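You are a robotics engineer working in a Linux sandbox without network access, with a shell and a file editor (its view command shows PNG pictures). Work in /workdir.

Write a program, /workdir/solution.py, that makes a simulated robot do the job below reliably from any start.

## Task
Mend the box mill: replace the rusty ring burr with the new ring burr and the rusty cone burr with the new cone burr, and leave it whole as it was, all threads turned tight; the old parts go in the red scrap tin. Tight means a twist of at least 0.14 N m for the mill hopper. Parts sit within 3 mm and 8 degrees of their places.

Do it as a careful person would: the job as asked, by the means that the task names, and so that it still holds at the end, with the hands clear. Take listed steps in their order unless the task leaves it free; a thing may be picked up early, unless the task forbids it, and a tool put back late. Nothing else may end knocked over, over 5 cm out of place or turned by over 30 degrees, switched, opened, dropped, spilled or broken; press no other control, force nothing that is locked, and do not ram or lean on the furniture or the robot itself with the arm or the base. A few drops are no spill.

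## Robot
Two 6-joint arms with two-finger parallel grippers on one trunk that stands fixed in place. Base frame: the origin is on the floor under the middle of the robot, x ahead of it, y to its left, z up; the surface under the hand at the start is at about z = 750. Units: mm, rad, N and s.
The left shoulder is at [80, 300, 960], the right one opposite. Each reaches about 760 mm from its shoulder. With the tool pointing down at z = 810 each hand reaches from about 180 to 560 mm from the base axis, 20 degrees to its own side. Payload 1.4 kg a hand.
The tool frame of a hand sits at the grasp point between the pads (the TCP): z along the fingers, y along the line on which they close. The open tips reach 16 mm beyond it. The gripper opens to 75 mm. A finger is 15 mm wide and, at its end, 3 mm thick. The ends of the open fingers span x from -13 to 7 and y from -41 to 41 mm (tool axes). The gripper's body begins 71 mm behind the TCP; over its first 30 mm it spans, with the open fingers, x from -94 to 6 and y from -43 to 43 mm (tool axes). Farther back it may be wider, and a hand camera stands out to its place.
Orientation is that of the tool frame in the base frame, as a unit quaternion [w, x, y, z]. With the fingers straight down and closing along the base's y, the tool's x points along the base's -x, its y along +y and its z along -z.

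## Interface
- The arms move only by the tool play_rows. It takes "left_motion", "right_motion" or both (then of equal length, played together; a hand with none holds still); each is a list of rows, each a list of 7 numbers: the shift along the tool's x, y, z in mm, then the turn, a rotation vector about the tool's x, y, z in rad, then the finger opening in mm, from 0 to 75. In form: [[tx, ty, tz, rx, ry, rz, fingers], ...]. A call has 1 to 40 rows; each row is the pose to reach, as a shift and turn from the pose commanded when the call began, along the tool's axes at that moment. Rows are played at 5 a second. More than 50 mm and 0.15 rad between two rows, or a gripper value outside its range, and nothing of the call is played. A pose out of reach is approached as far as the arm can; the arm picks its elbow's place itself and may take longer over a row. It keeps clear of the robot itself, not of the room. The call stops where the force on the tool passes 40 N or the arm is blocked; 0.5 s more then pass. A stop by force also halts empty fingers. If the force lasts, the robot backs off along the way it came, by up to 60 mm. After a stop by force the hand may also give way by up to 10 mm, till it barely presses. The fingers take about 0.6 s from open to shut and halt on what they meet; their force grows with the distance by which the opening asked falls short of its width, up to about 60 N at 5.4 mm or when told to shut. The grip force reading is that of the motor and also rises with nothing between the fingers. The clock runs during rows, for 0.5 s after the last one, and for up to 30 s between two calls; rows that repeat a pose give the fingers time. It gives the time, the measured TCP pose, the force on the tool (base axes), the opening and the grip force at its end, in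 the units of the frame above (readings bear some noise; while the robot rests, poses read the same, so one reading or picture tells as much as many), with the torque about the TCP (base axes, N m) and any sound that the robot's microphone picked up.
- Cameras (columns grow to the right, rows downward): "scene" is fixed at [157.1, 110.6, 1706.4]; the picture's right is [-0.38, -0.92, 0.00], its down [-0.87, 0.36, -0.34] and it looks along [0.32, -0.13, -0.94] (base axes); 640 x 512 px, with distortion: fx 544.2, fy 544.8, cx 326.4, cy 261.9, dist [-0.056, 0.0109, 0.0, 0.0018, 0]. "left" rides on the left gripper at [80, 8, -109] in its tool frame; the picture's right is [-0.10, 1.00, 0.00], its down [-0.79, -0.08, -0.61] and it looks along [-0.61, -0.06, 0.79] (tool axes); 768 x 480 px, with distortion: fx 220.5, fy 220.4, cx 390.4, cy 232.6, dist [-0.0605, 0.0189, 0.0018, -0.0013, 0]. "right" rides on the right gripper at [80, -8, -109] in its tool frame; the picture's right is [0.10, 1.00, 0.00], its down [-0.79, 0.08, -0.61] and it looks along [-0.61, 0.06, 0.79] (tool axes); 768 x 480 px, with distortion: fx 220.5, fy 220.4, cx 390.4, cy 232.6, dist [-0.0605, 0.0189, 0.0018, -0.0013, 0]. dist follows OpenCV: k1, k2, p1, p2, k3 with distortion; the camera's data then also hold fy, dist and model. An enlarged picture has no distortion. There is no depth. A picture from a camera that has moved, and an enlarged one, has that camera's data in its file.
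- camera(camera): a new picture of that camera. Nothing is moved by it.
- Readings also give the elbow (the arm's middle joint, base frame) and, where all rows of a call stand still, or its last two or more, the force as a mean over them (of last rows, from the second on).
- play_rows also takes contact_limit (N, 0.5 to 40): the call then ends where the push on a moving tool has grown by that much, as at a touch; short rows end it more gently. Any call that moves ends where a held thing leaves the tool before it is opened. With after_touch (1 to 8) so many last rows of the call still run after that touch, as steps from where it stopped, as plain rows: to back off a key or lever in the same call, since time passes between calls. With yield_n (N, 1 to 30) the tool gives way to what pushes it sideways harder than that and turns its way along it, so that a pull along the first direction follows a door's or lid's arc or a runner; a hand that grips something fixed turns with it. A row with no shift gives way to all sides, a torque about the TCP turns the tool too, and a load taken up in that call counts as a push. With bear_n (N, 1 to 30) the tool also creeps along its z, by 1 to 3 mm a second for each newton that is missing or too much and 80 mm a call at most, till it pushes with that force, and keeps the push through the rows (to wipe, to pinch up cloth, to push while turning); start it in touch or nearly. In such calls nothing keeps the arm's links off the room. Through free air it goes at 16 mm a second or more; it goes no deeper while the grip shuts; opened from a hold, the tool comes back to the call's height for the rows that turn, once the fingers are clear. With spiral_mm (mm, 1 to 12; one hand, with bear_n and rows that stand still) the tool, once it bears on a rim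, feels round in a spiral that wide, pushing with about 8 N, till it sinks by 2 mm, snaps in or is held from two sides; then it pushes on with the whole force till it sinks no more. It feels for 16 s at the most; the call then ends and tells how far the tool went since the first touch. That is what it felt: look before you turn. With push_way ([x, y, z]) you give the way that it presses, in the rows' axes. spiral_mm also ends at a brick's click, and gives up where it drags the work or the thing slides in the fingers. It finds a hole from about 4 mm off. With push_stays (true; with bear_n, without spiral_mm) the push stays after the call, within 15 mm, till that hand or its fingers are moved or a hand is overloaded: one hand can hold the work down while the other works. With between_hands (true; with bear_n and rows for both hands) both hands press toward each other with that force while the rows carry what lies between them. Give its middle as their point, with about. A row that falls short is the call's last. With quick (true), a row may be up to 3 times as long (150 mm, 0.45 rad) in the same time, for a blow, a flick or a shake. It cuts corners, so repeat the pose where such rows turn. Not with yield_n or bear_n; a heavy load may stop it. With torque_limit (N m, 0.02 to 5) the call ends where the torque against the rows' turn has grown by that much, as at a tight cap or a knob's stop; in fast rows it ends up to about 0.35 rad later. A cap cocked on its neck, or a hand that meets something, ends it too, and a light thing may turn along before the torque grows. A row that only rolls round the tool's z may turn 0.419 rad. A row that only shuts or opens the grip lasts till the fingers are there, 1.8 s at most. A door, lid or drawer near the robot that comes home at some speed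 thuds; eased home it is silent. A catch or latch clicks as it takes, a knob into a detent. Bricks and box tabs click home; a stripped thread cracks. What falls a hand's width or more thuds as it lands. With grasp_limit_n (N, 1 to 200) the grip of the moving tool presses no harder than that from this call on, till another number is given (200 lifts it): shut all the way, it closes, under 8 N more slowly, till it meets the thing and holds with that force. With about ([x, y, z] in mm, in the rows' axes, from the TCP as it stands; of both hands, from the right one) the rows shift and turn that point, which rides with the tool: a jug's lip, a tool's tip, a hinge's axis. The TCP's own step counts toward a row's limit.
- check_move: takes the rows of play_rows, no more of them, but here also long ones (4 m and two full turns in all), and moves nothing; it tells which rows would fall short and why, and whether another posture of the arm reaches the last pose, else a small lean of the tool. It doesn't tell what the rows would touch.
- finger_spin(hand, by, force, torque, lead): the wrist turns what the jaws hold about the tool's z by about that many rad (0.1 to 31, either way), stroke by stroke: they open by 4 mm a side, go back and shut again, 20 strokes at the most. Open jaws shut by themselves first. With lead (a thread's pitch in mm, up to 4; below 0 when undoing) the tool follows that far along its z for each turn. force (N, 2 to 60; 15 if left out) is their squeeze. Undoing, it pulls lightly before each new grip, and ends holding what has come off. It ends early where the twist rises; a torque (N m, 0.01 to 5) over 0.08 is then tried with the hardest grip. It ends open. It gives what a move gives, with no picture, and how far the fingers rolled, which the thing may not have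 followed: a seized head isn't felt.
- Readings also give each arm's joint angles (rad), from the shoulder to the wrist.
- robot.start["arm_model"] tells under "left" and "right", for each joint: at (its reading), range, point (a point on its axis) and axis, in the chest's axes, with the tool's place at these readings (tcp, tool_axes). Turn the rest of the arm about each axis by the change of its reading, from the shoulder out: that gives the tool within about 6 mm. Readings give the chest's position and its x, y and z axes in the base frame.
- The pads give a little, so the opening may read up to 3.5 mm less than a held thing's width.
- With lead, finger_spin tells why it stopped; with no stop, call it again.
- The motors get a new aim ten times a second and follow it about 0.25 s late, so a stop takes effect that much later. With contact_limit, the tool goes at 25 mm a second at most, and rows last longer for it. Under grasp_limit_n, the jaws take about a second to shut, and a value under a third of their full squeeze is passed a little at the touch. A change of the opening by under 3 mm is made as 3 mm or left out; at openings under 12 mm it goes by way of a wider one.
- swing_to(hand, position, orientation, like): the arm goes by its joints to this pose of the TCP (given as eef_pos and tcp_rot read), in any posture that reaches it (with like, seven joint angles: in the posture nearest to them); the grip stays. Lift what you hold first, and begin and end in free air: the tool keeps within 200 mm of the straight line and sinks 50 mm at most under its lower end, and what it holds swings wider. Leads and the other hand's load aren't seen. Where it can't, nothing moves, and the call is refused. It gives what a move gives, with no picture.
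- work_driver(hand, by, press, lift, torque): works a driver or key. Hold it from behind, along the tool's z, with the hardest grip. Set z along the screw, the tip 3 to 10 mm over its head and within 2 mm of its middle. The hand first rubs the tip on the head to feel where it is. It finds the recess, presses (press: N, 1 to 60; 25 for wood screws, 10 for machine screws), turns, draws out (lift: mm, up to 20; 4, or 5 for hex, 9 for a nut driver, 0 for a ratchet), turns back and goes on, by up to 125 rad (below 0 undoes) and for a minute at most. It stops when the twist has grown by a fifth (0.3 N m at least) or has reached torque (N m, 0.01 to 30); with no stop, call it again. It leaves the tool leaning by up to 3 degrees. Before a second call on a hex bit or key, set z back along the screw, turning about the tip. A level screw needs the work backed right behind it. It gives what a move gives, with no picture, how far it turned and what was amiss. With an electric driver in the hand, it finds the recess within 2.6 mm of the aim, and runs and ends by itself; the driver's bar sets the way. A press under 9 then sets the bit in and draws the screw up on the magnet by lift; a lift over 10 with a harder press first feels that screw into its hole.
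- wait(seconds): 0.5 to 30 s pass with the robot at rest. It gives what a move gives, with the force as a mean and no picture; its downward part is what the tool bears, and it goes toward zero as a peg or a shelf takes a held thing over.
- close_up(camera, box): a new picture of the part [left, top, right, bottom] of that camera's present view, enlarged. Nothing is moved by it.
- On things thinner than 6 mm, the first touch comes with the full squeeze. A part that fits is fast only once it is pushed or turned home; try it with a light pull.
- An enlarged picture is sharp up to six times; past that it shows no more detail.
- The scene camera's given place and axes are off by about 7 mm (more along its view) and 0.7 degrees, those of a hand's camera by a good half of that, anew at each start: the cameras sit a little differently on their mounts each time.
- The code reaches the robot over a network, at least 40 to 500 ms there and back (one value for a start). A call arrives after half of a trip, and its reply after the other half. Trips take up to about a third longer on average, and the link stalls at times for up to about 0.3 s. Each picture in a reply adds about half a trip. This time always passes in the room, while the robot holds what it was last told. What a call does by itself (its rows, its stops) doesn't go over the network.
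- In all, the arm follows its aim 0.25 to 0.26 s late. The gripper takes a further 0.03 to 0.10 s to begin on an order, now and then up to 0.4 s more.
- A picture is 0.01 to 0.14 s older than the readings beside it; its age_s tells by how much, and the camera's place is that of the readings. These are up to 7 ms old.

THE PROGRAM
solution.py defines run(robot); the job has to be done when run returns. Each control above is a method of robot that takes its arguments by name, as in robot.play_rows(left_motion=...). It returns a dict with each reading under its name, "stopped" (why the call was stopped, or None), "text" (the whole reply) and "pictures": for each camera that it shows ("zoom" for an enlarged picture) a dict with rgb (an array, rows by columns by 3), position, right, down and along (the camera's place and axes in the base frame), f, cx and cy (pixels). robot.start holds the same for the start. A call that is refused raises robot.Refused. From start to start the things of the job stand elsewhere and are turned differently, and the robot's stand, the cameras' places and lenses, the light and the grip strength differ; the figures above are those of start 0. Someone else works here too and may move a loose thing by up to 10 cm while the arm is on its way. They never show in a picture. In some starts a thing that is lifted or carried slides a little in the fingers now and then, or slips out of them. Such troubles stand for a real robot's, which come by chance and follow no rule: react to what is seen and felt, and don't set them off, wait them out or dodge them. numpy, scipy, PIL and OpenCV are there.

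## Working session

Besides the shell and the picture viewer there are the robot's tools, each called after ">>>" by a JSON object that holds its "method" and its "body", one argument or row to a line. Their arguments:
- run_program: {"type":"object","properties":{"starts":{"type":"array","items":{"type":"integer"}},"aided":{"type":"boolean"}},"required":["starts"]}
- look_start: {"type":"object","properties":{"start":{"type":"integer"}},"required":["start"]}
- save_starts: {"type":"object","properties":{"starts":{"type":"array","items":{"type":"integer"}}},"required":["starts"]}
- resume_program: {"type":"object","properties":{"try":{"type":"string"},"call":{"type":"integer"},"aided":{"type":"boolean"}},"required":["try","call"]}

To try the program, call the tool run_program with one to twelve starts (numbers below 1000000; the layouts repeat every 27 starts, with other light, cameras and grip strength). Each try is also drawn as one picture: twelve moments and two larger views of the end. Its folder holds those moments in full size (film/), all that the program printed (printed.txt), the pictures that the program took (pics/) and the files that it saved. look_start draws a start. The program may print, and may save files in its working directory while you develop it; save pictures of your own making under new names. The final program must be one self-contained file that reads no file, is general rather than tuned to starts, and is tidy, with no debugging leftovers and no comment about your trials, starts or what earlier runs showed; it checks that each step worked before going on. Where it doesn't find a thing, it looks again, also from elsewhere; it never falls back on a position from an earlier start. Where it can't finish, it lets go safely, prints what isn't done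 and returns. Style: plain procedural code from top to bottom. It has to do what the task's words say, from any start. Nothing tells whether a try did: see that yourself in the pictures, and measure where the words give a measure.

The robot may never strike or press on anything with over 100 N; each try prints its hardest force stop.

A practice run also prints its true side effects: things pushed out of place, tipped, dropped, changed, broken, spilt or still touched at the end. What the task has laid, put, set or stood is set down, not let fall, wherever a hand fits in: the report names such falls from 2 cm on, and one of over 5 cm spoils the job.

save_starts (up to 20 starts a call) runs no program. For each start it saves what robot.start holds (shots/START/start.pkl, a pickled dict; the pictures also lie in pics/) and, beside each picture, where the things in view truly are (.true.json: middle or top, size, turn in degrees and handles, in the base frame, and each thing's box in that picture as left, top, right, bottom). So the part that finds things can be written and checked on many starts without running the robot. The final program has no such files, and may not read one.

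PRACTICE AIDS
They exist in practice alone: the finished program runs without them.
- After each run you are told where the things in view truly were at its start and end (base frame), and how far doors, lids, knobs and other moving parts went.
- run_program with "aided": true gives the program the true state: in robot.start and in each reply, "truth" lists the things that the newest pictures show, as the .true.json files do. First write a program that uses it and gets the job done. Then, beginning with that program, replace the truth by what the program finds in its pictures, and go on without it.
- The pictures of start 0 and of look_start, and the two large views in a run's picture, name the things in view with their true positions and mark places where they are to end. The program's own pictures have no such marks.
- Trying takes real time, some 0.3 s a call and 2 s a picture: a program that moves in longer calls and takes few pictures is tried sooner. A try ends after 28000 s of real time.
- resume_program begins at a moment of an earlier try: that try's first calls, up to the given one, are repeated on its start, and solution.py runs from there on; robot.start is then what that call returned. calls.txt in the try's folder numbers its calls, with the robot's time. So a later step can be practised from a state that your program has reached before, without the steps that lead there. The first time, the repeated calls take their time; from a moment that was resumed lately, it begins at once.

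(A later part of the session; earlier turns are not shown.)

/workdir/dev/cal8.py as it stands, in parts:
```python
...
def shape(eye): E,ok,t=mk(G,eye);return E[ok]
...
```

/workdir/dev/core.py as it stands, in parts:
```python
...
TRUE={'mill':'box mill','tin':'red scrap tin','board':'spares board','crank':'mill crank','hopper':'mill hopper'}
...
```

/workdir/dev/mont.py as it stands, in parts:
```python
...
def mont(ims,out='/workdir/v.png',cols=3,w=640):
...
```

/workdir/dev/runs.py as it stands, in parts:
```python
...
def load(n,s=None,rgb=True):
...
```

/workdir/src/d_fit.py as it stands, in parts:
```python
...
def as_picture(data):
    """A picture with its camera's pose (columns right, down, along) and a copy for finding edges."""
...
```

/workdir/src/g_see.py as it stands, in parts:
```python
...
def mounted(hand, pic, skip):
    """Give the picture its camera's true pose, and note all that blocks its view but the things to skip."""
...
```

```bash
cd /workdir; python3 dev/show.py 26 50 | grep -v '\] over' | cut -c1-200 | sed -n '1,400p'
```

```text
##### 026_start50
[0] ===== find the things 0.0
[5] rough board 0.64 moved [ 20.5 -33.1 -18.3 0.5 -1.8 1.6]
[9] rough board 0.67 moved [ 0. 1. -0.2 -0.1 -0.5 -0.7]
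[23] rough board 0.41 moved [ 8. 34.5 18.5 1.7 -2.7 -3. ]
Trouble: the views of the board do not agree
[37] ===== find the crank 85.1
[40] ===== set the new ring burr ready 89.1
[49] candidates new ring [ 1.36 498.84 -126.51 776.37 1.39] [ 0.89 504.47 -124.17 766.25 7.65] [ 0.82 498.12 -126.69 778.53 172.4 ] [ 0.77 595.78 -33.98 769.07 42.02]
[51] PLAN new ring right -> table 1.14 slant 10 | from [ 496. -129. 795.] tilt 11 | to [319. 59. 777.] tilt 10 lean 0
[58] PLAN new ring right -> table 0.86 slant 10 | from [ 495. -129. 832.] tilt 10 | to [319. 59. 776.] tilt 10 lean 0
[60] held new ring 0.51 moved [ 0. 0. -0.1 -0.3 0.1 -0. ]
[67] ===== set the new cone burr ready 151.0
[75] candidates new cone [ 0.97 588.3 -219.92 760.91 96.85] [ 0.78 560.29 33.79 753.96 122.04] [ 0.77 560.15 15.17 754.22 121.96] [ 0.69 558.52 45.9 757.21 119.38]
[77] PLAN new cone right -> table 3.62 slant 55 | from [ 582. -238. 770.] tilt 42 | to [384. 133. 789.] tilt 45 lean 10
[85] PLAN new cone right -> table 2.02 slant 55 | from [ 580. -242. 808.] tilt 43 | to [383. 135. 788.] tilt 45 lean 10
[90] down new cone middle [380.8 141.5 773.9] lean 10 | true [391, 146, 768] y53 t9 F [-2.7, -1.4, 2.4] w 13.3
[93] ===== take the crank off 207.8
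[93] PLAN crank left -> table 2.22 slant 10 | from [465. 266. 913.] tilt 10 | to [349. 364. 771.] tilt 10 lean 0
 [102] play_rows> heard: pop
[104] PLAN crank left -> table 1.5 slant 10 | from [464. 265. 939.] tilt 10 | to [349. 364. 772.] tilt 10 lean 0
[111] ===== take the hopper off 242.2
[111] stroke 100 10
[148] PLAN hopper left -> table 2.05 slant 15 | from [464. 266. 877.] tilt 15 | to [418. 61. 789.] tilt 15 lean 0
[154] pulled 8.2 hopper in mill [-1.7 0.1 97.2] lean 0.8 | mill y-55 | true [459, 258, 872] y-26 t1 F [0.1, 0.3, -2.2] w 55.5
[156] PLAN hopper left -> table 1.49 slant 14 | from [462. 264. 955.] tilt 14 | to [417. 61. 790.] tilt 14 lean 0
[164] ===== put the rusty cone burr in the tin 359.7
[164] PLAN rusty cone left -> tin 2.63 slant 20 | from [461. 264. 875.] tilt 20 | to [591. 68. 795.] tilt 30 lean 10
[173] PLAN rusty cone left -> tin 1.06 slant 20 | from [462. 265. 956.] tilt 20 | to [592. 68. 794.] tilt 30 lean 10
[178] down rusty cone middle [602.7 66.5 773. ] lean 10 | true [594, 58, 773] y-60 t10 F [4, -2, 1.8] w 14.1
[181] ===== put the rusty ring burr in the tin 391.3
[181] PLAN rusty ring left -> tin 2.91 slant 30 | from [461. 266. 861.] tilt 30 | to [649. 69. 782.] tilt 41 lean 11
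[191] PLAN rusty ring left -> tin 1.85 slant 30 | from [460. 265. 940.] tilt 30 | to [650. 68. 782.] tilt 41 lean 11
[199] down rusty ring middle [655.3 66.9 768.6] lean 12 | true [647, 60, 768] y-51 t11 F [-3.2, 1.3, -0.5] w 39.5
[202] ===== fit the new ring burr 428.7
[202] PLAN new ring left -> mill 1.36 slant 15 | from [320. 63. 781.] tilt 14 | to [464. 264. 862.] tilt 15 lean 0
[204] measure new ring 0.79 moved [17.7 5. -4.2 -1.9 0.5 -0. ]
[212] PLAN new ring left -> mill 0.98 slant 15 | from [338. 70. 816.] tilt 16 | to [464. 264. 862.] tilt 15 lean 0
[227] left new ring in mill [ 0.7 0.6 85.1] lean 0.3 | mill y-55 | true [461, 259, 845] y48 t0 F [0.1, -0.1, -2] w 62.3
[227] ===== fit the new cone burr 468.6
[227] PLAN new cone left -> mill 1.91 slant 10 | from [379. 142. 795.] tilt 11 | to [465. 265. 875.] tilt 10 lean 0
[229] measure new cone 0.75 moved [16.6 9.8 -3.1 0.2 0.7 -0. ]
[237] PLAN new cone left -> mill 1.34 slant 11 | from [398. 152. 829.] tilt 11 | to [464. 265. 876.] tilt 11 lean 0
[250] sunk new cone in mill [-0.4 0.2 85.3] lean 0.2 | mill [460, 258, 826] y-55 | true [460, 258, 854] y89 t1 F [0, -0.4, 0.3] w 14.1
[254] left new cone in mill [-1. -0.3 86.1] lean 0.4 | mill y-55 | true [460, 258, 852] y89 t0 F [0.4, 1.1, -1.2] w 36.1
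[254] ===== screw the hopper on tight 508.9
[254] PLAN hopper left -> mill 0.73 slant 15 | from [419. 63. 788.] tilt 16 | to [463. 264. 877.] tilt 15 lean 0
[256] measure hopper 0.12 moved [27. 9.6 2.9 -2. -0.7 0. ]
Trouble: the hopper is not where it was
[263] candidates hopper [ 1.53 491.17 57.35 776.04 177.72] [ 1.45 489.78 57.61 776.29 0.33] [ 0.75 489.04 57.37 777.75 87.12] [ 0.71 487.64 58.22 778.96 88.67]
[265] PLAN hopper left -> side 2.87 slant 140 | from [486. 61. 779.] tilt 41 | to [340. 158. 790.] tilt 40 lean 100
[273] PLAN hopper left -> side 2.27 slant 139 | from [486. 59. 817.] tilt 41 | to [340. 158. 790.] tilt 39 lean 100
[277] down hopper middle [339.5 160. 782.5] lean 100 | true [334, 156, 783] y-165 t80 F [-0.8, 1.2, 0.8] w 57.4
[280] left hopper middle [346.8 155.9 777.5] lean 90 | true [342, 152, 778] y178 t90 F [4.3, -5.1, -2.5] w 74.9
[280] PLAN hopper left -> table 2.41 slant 55 | from [347. 166. 786.] tilt 35 | to [357. 115. 791.] tilt 45 lean 10
[282] measure hopper 0.59 moved [ 2.6 0.4 -0.8 0.1 -0. -0.1]
[288] held hopper 0.54 moved [-0.4 0.5 0.3 -0.1 0. -0.1]
[288] PLAN hopper left -> table 1.54 slant 55 | from [349. 167. 825.] tilt 35 | to [356. 114. 790.] tilt 45 lean 10
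[292] down hopper middle [359.8 121.4 779.8] lean 10 | true [354, 118, 779] y104 t170 F [-1.6, 2.8, 1.4] w 55.9
[295] left hopper middle [357.2 120.2 776.5] lean 1 | true [352, 117, 775] y101 t180 F [0.9, 0.1, -1.7] w 74.9
[295] PLAN hopper left -> mill 0.73 slant 15 | from [356. 122. 790.] tilt 14 | to [463. 264. 877.] tilt 15 lean 0
[302] PLAN hopper left -> mill 0.57 slant 15 | from [358. 123. 827.] tilt 15 | to [464. 264. 879.] tilt 15 lean 0
[315] circled hopper in mill [ 0.1 0.8 116.7] lean 0.6 | mill y-55 | true [460, 259, 894] y146 t179 F [-4, 0.6, 8] w 57.4
[327] circled hopper in mill [ 0.5 -0.2 117.9] lean 0.5 | mill y-55 | true [460, 259, 894] y146 t180 F [-4.3, 0.9, 9.2] w 57.4
[339] circled hopper in mill [ 0.6 0.2 117.4] lean 0.5 | mill y-55 | true [460, 258, 894] y146 t180 F [-3.9, 0.4, 10.1] w 57.4
[351] circled hopper in mill [ 0.4 0.5 117.4] lean 0.6 | mill y-55 | true [460, 258, 894] y146 t180 F [-4.7, 0.8, 10.5] w 57.4
Trouble: the hopper does not go in
[354] PLAN hopper left -> mill 0.57 slant 16 | from [464. 264. 954.] tilt 16 | to [464. 263. 878.] tilt 16 lean 0
[365] circled hopper in mill [ 0.9 -0.7 117.2] lean 0.7 | mill y-55 | true [461, 259, 894] y146 t180 F [-7.1, 1.3, 8] w 57.4
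[377] circled hopper in mill [ 0.3 1.3 116.9] lean 0.5 | mill y-55 | true [460, 259, 894] y146 t180 F [-3.9, -0.3, 11.3] w 57.4
[389] circled hopper in mill [ 1.2 -0.1 117.3] lean 0.8 | mill y-55 | true [461, 258, 894] y146 t180 F [-5, 0.6, 8.1] w 57.4
[401] circled hopper in mill [ 0.4 0. 117.2] lean 0.6 | mill y-55 | true [460, 258, 894] y146 t180 F [-4.6, -0.5, 8.9] w 57.4
Trouble: the hopper does not go in
[404] PLAN hopper left -> mill 0.57 slant 17 | from [466. 265. 956.] tilt 18 | to [465. 264. 879.] tilt 17 lean 0
[415] circled hopper in mill [ 1.2 -0.1 117.5] lean 1.1 | mill y-55 | true [461, 259, 894] y146 t180 F [-3.8, -0.3, 10] w 57.4
[427] circled hopper in mill [ 0.3 -0.1 116.9] lean 0.6 | mill y-55 | true [460, 258, 894] y146 t180 F [-4, 0.7, 8.9] w 57.4
[439] circled hopper in mill [ 0.2 -0.2 117.4] lean 0.7 | mill y-55 | true [460, 259, 894] y146 t180 F [-3.6, 0.2, 9] w 57.4
[451] circled hopper in mill [ 0.9 0.7 117.2] lean 0.5 | mill y-55 | true [461, 259, 894] y146 t180 F [-8.4, 0.6, 8.9] w 57.4
Trouble: the hopper does not go in
[454] PLAN hopper left -> mill 0.58 slant 19 | from [466. 266. 954.] tilt 19 | to [465. 266. 878.] tilt 19 lean 0
[467] circled hopper in mill [ 0.7 1. 117.4] lean 0.7 | mill y-55 | true [461, 258, 894] y146 t180 F [-3.8, 0.9, 9] w 57.4
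[479] circled hopper in mill [ 0.4 -0.4 117. ] lean 0.5 | mill y-55 | true [460, 258, 894] y146 t180 F [-1.7, 0.1, 10.7] w 57.4
[491] circled hopper in mill [ -0.1 0.1 116.7] lean 0.5 | mill y-55 | true [461, 259, 894] y146 t179 F [-4.7, 0.7, 8.3] w 57.0
[503] circled hopper in mill [ 0.7 0.7 117.1] lean 0.2 | mill y-55 | true [461, 259, 894] y146 t180 F [-9.3, 1.4, 9.1] w 57.0
Trouble: the hopper does not go in
[506] PLAN hopper left -> mill 0.59 slant 21 | from [466. 265. 955.] tilt 20 | to [465. 265. 878.] tilt 21 lean 0
[517] circled hopper in mill [ 1.2 -0.1 117. ] lean 0.7 | mill y-55 | true [462, 259, 894] y146 t180 F [-6.6, 0.8, 8.2] w 57.0
[529] circled hopper in mill [ 0.6 -0.1 117. ] lean 0.7 | mill y-55 | true [461, 259, 894] y146 t180 F [-4, 0.4, 9.7] w 57.0
[541] circled hopper in mill [ 0.6 0.5 116.9] lean 0.4 | mill y-55 | true [462, 258, 894] y146 t179 F [-4, 0.2, 9.5] w 57.0
[553] circled hopper in mill [ 0. 0.1 117. ] lean 0.3 | mill y-55 | true [461, 258, 894] y147 t180 F [-6.6, 0.9, 8.4] w 57.0
Trouble: the hopper does not go in
Not done: screw the hopper on tight; push the crank on
[553] PLAN hopper left -> table 0.84 slant 23 | from [465. 264. 906.] tilt 23 | to [359. 101. 789.] tilt 23 lean 0
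[555] held hopper 0.1 moved [-2.5 -0.5 -4.1 -0.2 -1.2 0. ]
 [557] play_rows> stops so far: 1
 [558] play_rows> stops so far: 1
 [559] play_rows> stops so far: 1
 [560] play_rows> stops so far: 1
[560] PLAN hopper left -> table 0.84 slant 23 | from [419. 65. 870.] tilt 40 | to [359. 101. 789.] tilt 23 lean 0
 [561] play_rows> stops so far: 1
[562] held hopper 0.09 moved [-3.1 -1.5 -4.7 -0.8 0.1 -0.2]
 [564] play_rows> stops so far: 2
 [565] play_rows> stops so far: 2
 [566] play_rows> stops so far: 2
 [567] play_rows> stops so far: 2
[567] PLAN hopper left -> table 0.84 slant 23 | from [401. 34. 885.] tilt 41 | to [359. 101. 789.] tilt 23 lean 0
 [568] play_rows> stops so far: 2
[569] held hopper 0.15 moved [ 5.3 -9.5 -8.8 -15.1 -17.2 0.3]
 [571] play_rows> stops so far: 3
 [572] play_rows> stops so far: 3
 [573] play_rows> stops so far: 3
 [574] play_rows> stops so far: 3
[574] PLAN hopper left -> table 0.84 slant 23 | from [404. 18. 899.] tilt 45 | to [359. 101. 789.] tilt 23 lean 0
 [575] play_rows> stops so far: 3
[576] held hopper 0.12 moved [-3.2 -2.7 -4.6 0. -0.1 0. ]
 [578] play_rows> stops so far: 4, the hardest at 40 N
 [579] play_rows> stops so far: 4, the hardest at 40 N
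 [580] play_rows> stops so far: 4, the hardest at 40 N
[580] PLAN hopper left -> table 0.84 slant 23 | from [417. 13. 943.] tilt 50 | to [359. 101. 789.] tilt 23 lean 0
 [581] play_rows> stops so far: 4, the hardest at 40 N
[582] held hopper 0.1 moved [ 4.8 1.7 4.7 -0.4 -1.3 -0. ]
 [584] play_rows> stops so far: 5, the hardest at 42 N
 [585] play_rows> stops so far: 5, the hardest at 42 N
 [586] play_rows> stops so far: 5, the hardest at 42 N
[586] PLAN hopper left -> table 0.84 slant 23 | from [400. 96. 901.] tilt 33 | to [359. 101. 789.] tilt 23 lean 0
 [588] play_rows> stops so far: 6, the hardest at 42 N
```

```bash
cd /workdir; cat dev/mont.py; cat dev/runs.py; cat dev/harness.py; ls runs/026_start42/fits | tail -8; python3 dev/show.py 26 42 f | sed -n '/^\[63\]/,$p' | cut -c1-220
```

```text
import sys,glob,numpy as np
from PIL import Image
def mont(ims,out='/workdir/v.png',cols=3,w=640):
    L=[]
    for im in ims:
        if isinstance(im,str): im=Image.open(im).convert('RGB')
        else: im=Image.fromarray(np.ascontiguousarray(im))
        L.append(im.resize((w,int(round(im.height*w/im.width))),Image.LANCZOS))
    h=max(i.height for i in L);rows=(len(L)+cols-1)//cols
    M=Image.new('RGB',(w*min(cols,len(L)),h*rows))
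    for i,im in enumerate(L): M.paste(im,(w*(i%cols),h*(i//cols)))
    M.save(out)
if __name__=='__main__':
    run=sorted(glob.glob(f'/workdir/runs/{int(sys.argv[1]):03d}_*'))[0]
    fs=[f for f in sorted(glob.glob(run+'/pics/*.png')) if '/000_' not in f]
    idx=eval(sys.argv[2]) if len(sys.argv)>2 else range(len(fs))
    print(len(fs))
    mont([fs[i] for i in idx],cols=int(sys.argv[3]) if len(sys.argv)>3 else 3,w=int(sys.argv[4]) if len(sys.argv)>4 else 640)
import pickle,glob,numpy as np
from PIL import Image
def folder(n,s=None): return sorted(glob.glob(f'/workdir/runs/{int(n):03d}_start'+('*' if s is None else str(s))))[0]
def load(n,s=None,rgb=True):
    d=folder(n,s);L=[]
    with open(d+'/log.pkl','rb') as f:
        while True:
            try: L.append(pickle.load(f))
            except EOFError: break
    fs=[f for f in sorted(glob.glob(d+'/pics/*.png')) if '/000_' not in f]
    fs.sort(key=lambda f:int(f.split('/')[-1].split('_')[0]))
    P=[p for nm,k,r in L[1:] for p in r['pictures'].values()]
    for p,f in zip(P[::-1],fs[::-1]):
        p['file']=f
        if rgb: p['rgb']=np.array(Image.open(f).convert('RGB'))
    return L
import pickle,sys,time,numpy as np
np.set_printoptions(precision=2,suppress=True,linewidth=200)
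class Logged:
    def __init__(s,robot,quiet=True):
        s.r=robot;s.start=robot.start;s.Refused=robot.Refused;s.n=0
        s.f=open('log.pkl','wb');pickle.dump(('start',{},robot.start),s.f);s.truth={}
        s.note(robot.start)
        if quiet: sys.stdout=open('out.txt','w',buffering=1)
    def note(s,r):
        for t in r.get('truth',[]):
            if 'centre' in t: s.truth[t['name']]=t
    def __getattr__(s,name):
        def f(**k):
            s.n+=1
            r=getattr(s.r,name)(**k);s.note(r)
            r2=dict(r);r2['pictures']={c:{a:b for a,b in p.items() if a!='rgb'} for c,p in r.get('pictures',{}).items()}
            pickle.dump((name,k,r2),s.f);s.f.flush()
            ex=[l for l in r['text'].split('\n') if not l.startswith(('left_','right_','chest','time_s','left joints','right joints','taken','truth')) and 'an f, cx' not in l]
            if ex and name!='check_move': print(f'   [{s.n}] {name}>',' | '.join(ex)[:400])
            return r
        return f
076_rough_board.jpg
076_rough_board.pkl
084_measure_new_ring.jpg
084_measure_new_ring.pkl
086_measure_new_ring.jpg
086_measure_new_ring.pkl
088_measure_new_ring.jpg
088_measure_new_ring.pkl
[63] measure new ring 0.74 moved [-2. 0.2 1.6 0.1 -0.7 -0.4] at [ 501.2 -222.1 764.6]
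[63] PLAN new ring right -> table 1.5 slant 10 | from [ 490. -234. 787.] tilt 30 q [ 1.83 0.29 1.19 -0.63] | to [300. 22. 777.] tilt 10 q [ 1.3 1.02 1.64 -0.71] lean 0
[63] travel right [ 490.19 -233.87 826.76] rise 0 margin 30 rows 9
[65] measure new ring 0.7 moved [-0.2 -0.8 -0.7 2.6 -0.6 1.1] at [ 501. -222.9 763.9]
[68] shut new ring middle [ 496.7 -227.9 771.3] lean 42 | true [497, -219, 771] y-112 t40 F [0.6, -0.2, 0.8] w 39.8
[71] held new ring 0.59 moved [-0.1 -0.9 -0.7 -1. 0.8 -0. ] at [ 500.2 -224.2 801.6]
[71] PLAN new ring right -> table 0.99 slant 9 | from [ 489. -237. 824.] tilt 32 q [ 1.79 0.41 1.12 -0.66] | to [299. 21. 777.] tilt 9 q [ 1.33 1. 1.62 -0.71] lean 0
[71] travel right [299.43 21.4 817.49] rise 25 margin 30 rows 15
 [72] play_rows> STOP4
Trouble: the new ring slipped from the fingers
[74] travel right [ 498.94 -172.45 911.44] rise 0 margin 30 rows 9
[76] rough board 0.96 moved [-1.4 1.4 -1.4 0.2 0.2 0.3] at [ 541.1 -158.4 748.6]
[76] travel right [ 452.7 -151.1 915.34] rise 0 margin 30 rows 10
[78] travel right [ 468.39 -201.98 915.34] rise 0 margin 30 rows 16
[80] travel right [ 449.79 -179.86 915.34] rise 0 margin 30 rows 10
[82] candidates new ring [ 1.33 441.67 -282.6 761.77 177.99] [ 0.83 442.03 -282.72 759.04 6.92] [ 0.77 565.04 -110.31 770.2 45.49] [ 0.75 565.64 -124.41 769.6 46.04]
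[82] travel right [ 425.79 -283.32 840.18] rise 0 margin 30 rows 8
[84] measure new ring 0.48 moved [-3.3 -1.6 -0.5 1.5 -0.6 0.1] at [ 438.1 -284. 771.3]
[84] travel right [ 426.15 -283.44 837.45] rise 0 margin 30 rows 4
[86] measure new ring 0.46 moved [ -3.7 -2.7 21.6 174.4 -0.3 -1.6] at [ 437.8 -284.3 770.7]
[86] travel right [ 543.82 -118.28 846.92] rise 0 margin 30 rows 9
[88] measure new ring 0.55 moved [ 6.5 -7.8 -3.2 0.3 3.9 -0.3] at [ 564.4 -118.2 760. ]
Trouble: no hand can move the new ring
Trouble: no hand can move the new ring
Trouble: no hand can move the new ring
Trouble: no hand can move the new ring
Trouble: no hand can move the new ring
Not done: set the new ring burr ready; set the new cone burr ready; take the crank off; take the hopper off; put the rusty cone burr in the tin; put the rusty ring burr in the tin; fit the new ring bu
[91] travel right [ 314.5 -439.03 1000. ] rise 0 margin 30 rows 15
```

```bash
cd /workdir; python3 - <<'E'
import sys;sys.path.insert(0,'dev')
from mont import mont
import glob
f=lambda s,n:glob.glob(f'runs/026_start{s}/fits/{n:03d}_*.jpg')[0]
mont([f(42,84),f(42,86),f(42,88),f(35,171),f(35,205),f(31,298),f(31,313),f(31,329),f(50,265)],cols=3,w=640)
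E
```

```text
(no output)
```

View /workdir/v.png

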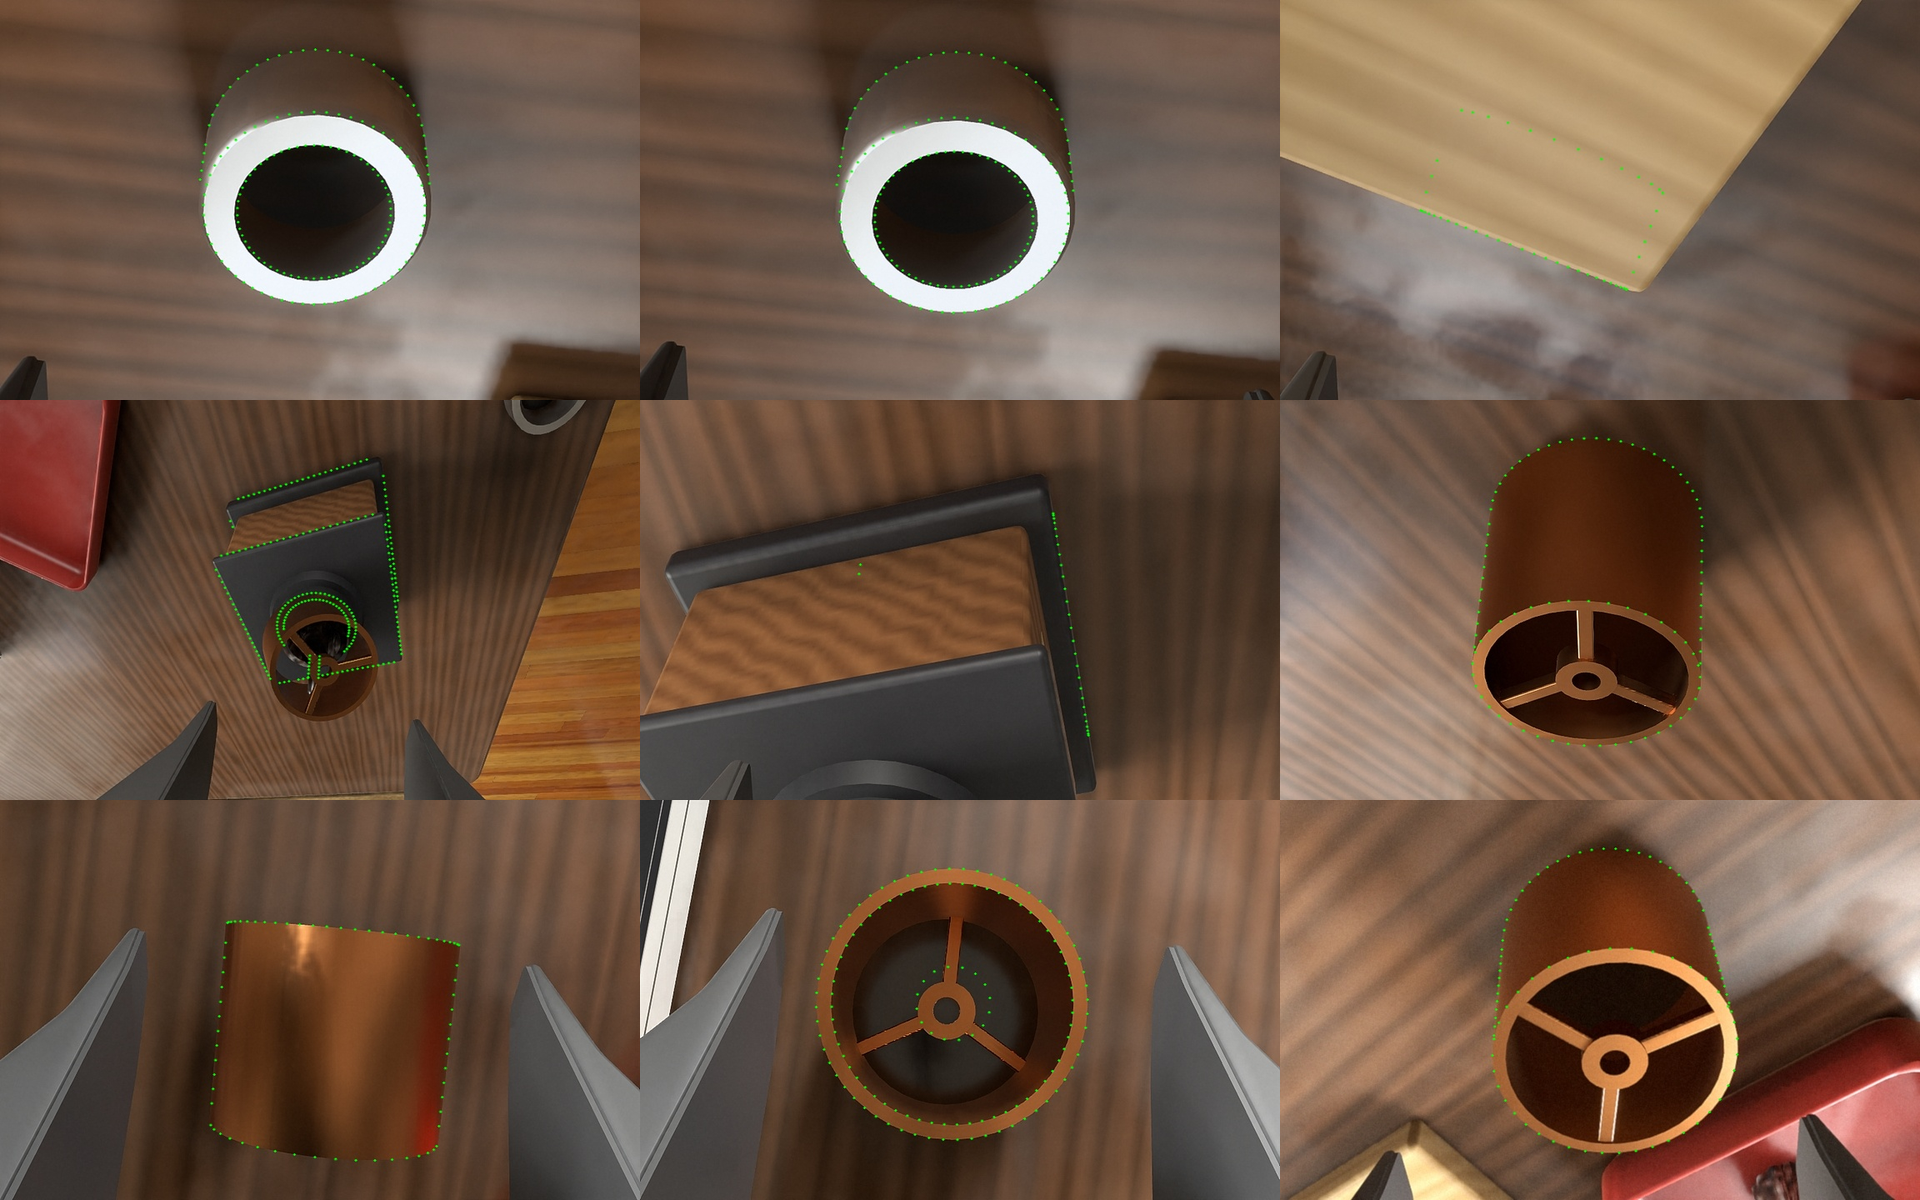

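```bash
cd /workdir; ls runs | tail -22; grep -c candidates runs/02[2-6]_*/out.txt; ls -la --time-style=full-iso runs/026_start45 | head -20; for s in 31 35 45 49 50 42; do ls -l --time-style=full-iso runs/026_start$s/out.txt; done; nproc; python3 - <<'E'
import pickle,glob
d=pickle.load(open(glob.glob('runs/026_start42/fits/084*.pkl')[0],'rb'))
print(d[0].keys(),d[4].keys());print(d[5])
E
```

```text
020_start23
020_start3
020_start4
020_start6
020_start8
021_start0
022_start4
023_start0
023_start2
023_start6
024_start0
024_start2
024_start6
025_start13
025_start2
025_start3
026_start31
026_start35
026_start42
026_start45
026_start49
026_start50
runs/023_start0/out.txt:0
runs/023_start2/out.txt:0
runs/023_start6/out.txt:0
runs/024_start0/out.txt:3
runs/024_start2/out.txt:2
runs/024_start6/out.txt:2
runs/025_start13/out.txt:0
runs/025_start2/out.txt:0
runs/025_start3/out.txt:0
runs/026_start31/out.txt:3
runs/026_start35/out.txt:5
runs/026_start42/out.txt:2
runs/026_start45/out.txt:3
runs/026_start49/out.txt:4
runs/026_start50/out.txt:3
total 6072
drwxr-xr-x  6 agent agent    4096 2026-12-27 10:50:51.498149254 +0000 .
drwxr-xr-x 50 agent agent    4096 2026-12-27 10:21:45.842227649 +0000 ..
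-rw-r--r--  1 agent agent    8326 1970-01-01 00:00:00.000000000 +0000 calls.txt
drwxr-xr-x  2 agent agent    4096 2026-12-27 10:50:51.442149256 +0000 film
-rw-r--r--  1 agent agent 1625482 1970-01-01 00:00:00.000000000 +0000 film.png
drwxr-xr-x  2 agent agent   12288 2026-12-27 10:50:10.785053166 +0000 fits
-rw-r--r--  1 agent agent 4497168 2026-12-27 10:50:13.426150963 +0000 log.pkl
-rw-r--r--  1 agent agent   29603 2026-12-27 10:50:10.822151080 +0000 out.txt
drwxr-xr-x  2 agent agent   12288 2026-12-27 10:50:10.601657178 +0000 pics
-rw-r--r--  1 agent agent       0 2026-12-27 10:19:24.420027448 +0000 printed.txt
-rw-r--r--  1 agent agent     125 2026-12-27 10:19:23.876786136 +0000 solution.py
drwxr-xr-x  2 agent agent    4096 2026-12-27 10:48:36.547347913 +0000 states
-rw-r--r-- 1 agent agent 45858 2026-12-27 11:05:20.298110237 +0000 runs/026_start31/out.txt
-rw-r--r-- 1 agent agent 16067 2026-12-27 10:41:28.174174552 +0000 runs/026_start35/out.txt
-rw-r--r-- 1 agent agent 29603 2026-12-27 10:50:10.822151080 +0000 runs/026_start45/out.txt
-rw-r--r-- 1 agent agent 44454 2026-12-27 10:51:29.642642295 +0000 runs/026_start49/out.txt
-rw-r--r-- 1 agent agent 47611 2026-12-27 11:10:59.464806315 +0000 runs/026_start50/out.txt
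-rw-r--r-- 1 agent agent 10186 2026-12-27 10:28:20.870209909 +0000 runs/026_start42/out.txt
2
dict_keys(['f', 'cx', 'cy', 'pose', 'fy', 'dist', 'blockers']) dict_keys(['busy', 'heard', 'thread', 'held', 'poses', 'calibrated', 'unsure', 'mount', 'offsets', 'fingers', 'mount score', 'worker', 'crank turn'])
{'box mill': {'name': 'box mill', 'centre': [444.0, 193.0, 826.0], 'size': [110.0, 110.0, 152.0], 'yaw': -92.0, 'tilt': 0, 'foot_top_z': [750.0, 902.0]}, 'new ring burr': {'name': 'new ring burr', 'centre': [440.0, -275.0, 760.0], 'size': [42.0, 42.0, 20.0], 'yaw': 30.0, 'tilt': 180, 'foot_top_z': [750.0, 770.0]}, 'new cone burr': {'name': 'new cone burr', 'centre': [502.0, -45.0, 759.0], 'size': [22.0, 22.0, 34.0], 'yaw': 19.0, 'tilt': 97, 'foot_top_z': [743.0, 776.0]}, 'mill hopper': {'name': 'mill hopper', 'centre': [444.0, 193.0, 860.0], 'size': [58.0, 58.0, 50.0], 'yaw': -92.0, 'tilt': 0, 'foot_top_z': [835.0, 885.0]}, 'mill crank': {'name': 'mill crank', 'centre': [442.0, 159.0, 906.0], 'size': [89.0, 22.0, 30.0], 'yaw': -92.0, 'tilt': 0, 'foot_top_z': [891.0, 921.0]}, 'rusty ring burr': {'name': 'rusty ring burr', 'centre': [444.0, 193.0, 845.0], 'size': [42.0, 42.0, 20.0], 'yaw': -92.0, 'tilt': 0, 'foot_top_z': [835.0, 855.0]}, 'rusty cone burr': {'name': 'rusty cone burr', 'centre': [444.0, 193.0, 852.0], 'size': [22.0, 22.0, 34.0], 'yaw': -92.0, 'tilt': 0, 'foot_top_z': [835.0, 869.0]}, 'spares board': {'name': 'spares board', 'centre': [538.0, -150.0, 758.0], 'size': [140.0, 90.0, 16.0], 'yaw': -90.0, 'tilt': 0, 'foot_top_z': [750.0, 766.0]}, 'red scrap tin': {'name': 'red scrap tin', 'centre': [613.0, 92.0, 764.0], 'size': [150.0, 120.0, 28.0], 'yaw': 50.0, 'tilt': 0, 'foot_top_z': [750.0, 778.0]}, 'blue gym shorts': {'name': 'blue gym shorts', 'centre': [470.0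, 748.0, 785.0], 'corners': [[618.0, 867.0, 764.0], [300.0, 807.0, 768.0], [290.0, 728.0, 781.0], [517.0, 622.0, 761.0]], 'top_z': 856.0, 'own_corners': [[501.0, 791.0, 755.0], [403.0, 771.0, 755.0], [404.0, 809.0, 774.0], [480.0, 858.0, 756.0]], 'lies_open': 0.21, 'neck': [384.0, 746.0, 807.0]}, 'shallow washing basket': {'name': 'shallow washing basket', 'centre': [460.0, 740.0, 772.0], 'size': [385.0, 280.0, 45.0], 'yaw': 0.0, 'tilt': 0, 'foot_top_z': [750.0, 795.0]}, 'box mill leaflet': {'name': 'box mill leaflet', 'centre': [860.0, 50.0, 883.0], 'size': [420.0, 193.0, 265.0], 'yaw': -90.0, 'tilt': 0, 'foot_top_z': [750.0, 1015.0]}}
```

```bash
cd /workdir; cat > dev/searchset.py <<'E'
"""collect the pictures of all search rounds, with state and truth"""
import sys,glob,re,pickle,os
sys.path.insert(0,'/workdir/dev')
import core;from core import *
from runs import load
def rounds(n,s):
    d=f'/workdir/runs/{n:03d}_start{s}';L=load(n,s,rgb=False);txt=open(d+'/out.txt').read();out=[]
    fits=sorted((int(os.path.basename(f).split('_')[0]),f) for f in glob.glob(d+'/fits/*.pkl'))
    shift=0
    for m in re.finditer(r'^\[(\d+)\]   candidates (new ring|new cone|rusty ring|rusty cone|hopper|crank)',txt,re.M):
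        k=int(m[1]);name=m[2]
        nxt=[f for i,f in fits if i>k]
        if not nxt: continue
        st=pickle.load(open(nxt[0],'rb'));idx=[i for i in range(min(k,len(L)-1),0,-1) if L[i][0]=='close_up'][:3][::-1]
        shots=[]
        for i in idx:
            now=next(L[j][2] for j in range(i,-1,-1) if 'left_eef_pos' in L[j][2])
            shots.append((L[i][1]['camera'],{a:b for a,b in now.items() if a not in('pictures','truth','text')},L[i][2]['pictures']['zoom']))
        out.append(dict(tag=f'{n}/{s}/{k}',name=name,state=st[4],truth=st[5].get(TRUE.get(name,name+' burr')),shots=shots))
    return out
def setup(c):
    from PIL import Image
    S.clear();S.update(pickle.loads(pickle.dumps(c['state'])));S['robot']=None;pics=[]
    for hand,now,p in c['shots']:
        S['now']=now;pics.append(mounted(hand,as_picture(dict(p,rgb=np.array(Image.open(p['file']).convert('RGB')))),[c['name']]))
    # the point where the optical axes cross the table
    pts=[]
    for p in pics:
        h,w=p['rgb'].shape[:2];ray=p['pose'][0]@[(w/2-p['cx'])/p['f'],(h/2-p['cy'])/p['fy'],1];pts.append(p['pose'][1]+ray*(TABLE+20-p['pose'][1][2])/ray[2])
    return pics,np.median(pts,0)*[1,1,0]+TABLE*Z
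if __name__=='__main__':
    C=[]
    for d in sorted(glob.glob('/workdir/runs/0*_start*')):
        n,s=map(int,re.findall(r'\d+',os.path.basename(d)))
        if n>=24 and os.path.exists(d+'/out.txt'): C+=rounds(n,s)
    pickle.dump(C,open('/workdir/dev/searchset.pkl','wb'))
    for c in C: print(c['tag'],c['name'],c['truth'] and (c['truth']['centre'],c['truth']['tilt']),setup(c)[1].round())
E
python3 dev/searchset.py
```

```text
24/0/49 new ring ([485.0, -137.0, 776.0], 0) [ 475. -203.  750.]
24/0/74 new cone ([473.0, -239.0, 783.0], 0) [ 475. -203.  750.]
24/0/86 new cone ([472.0, -241.0, 783.0], 0) [ 477. -204.  750.]
24/2/48 new ring ([481.0, -149.0, 770.0], 34) [527. -97. 750.]
24/2/76 new cone ([555.0, -71.0, 783.0], 0) [526. -95. 750.]
24/6/49 new ring ([447.0, -158.0, 776.0], 0) [ 470. -152.  750.]
24/6/76 new cone ([566.0, -107.0, 759.0], 97) [ 470. -150.  750.]
26/31/36 new ring ([218.0, -479.0, 771.0], 41) [ 158. -447.  750.]
26/31/65 new cone ([116.0, -486.0, 783.0], 0) [ 159. -448.  750.]
26/31/296 hopper ([537.0, -223.0, 775.0], 0) [ 436. -201.  750.]
26/35/48 new ring ([385.0, -405.0, 770.0], 90) [ 290. -380.  750.]
26/35/92 new cone ([284.0, -429.0, 783.0], 0) [ 289. -380.  750.]
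26/35/177 hopper ([474.0, -56.0, 878.0], 25) [461. -54. 750.]
26/35/189 hopper ([474.0, -56.0, 878.0], 25) [462. -55. 750.]
26/35/201 hopper ([474.0, -56.0, 878.0], 25) [292. -55. 750.]
26/42/61 new ring ([497.0, -218.0, 771.0], 40) [ 539. -160.  750.]
26/42/82 new ring ([440.0, -275.0, 760.0], 180) [ 481. -169.  750.]
26/45/43 new ring ([508.0, -148.0, 776.0], 0) [ 490. -149.  750.]
26/45/69 new cone ([417.0, -107.0, 759.0], 97) [ 491. -148.  750.]
26/45/286 hopper ([393.0, 371.0, 775.0], 0) [379. 380. 750.]
26/49/56 new ring ([440.0, -342.0, 770.0], 90) [ 438. -248.  750.]
26/49/83 new ring ([342.0, 161.0, 760.0], 0) [337. 160. 750.]
26/49/94 new cone ([453.0, -266.0, 783.0], 0) [ 437. -248.  750.]
26/49/233 new ring ([401.0, 152.0, 760.0], 0) [339. 161. 750.]
26/50/49 new ring ([509.0, -120.0, 776.0], 0) [ 525. -109.  750.]
26/50/75 new cone ([600.0, -211.0, 759.0], 97) [ 525. -108.  750.]
26/50/263 hopper ([484.0, 54.0, 775.0], 0) [418.  65. 750.]
```

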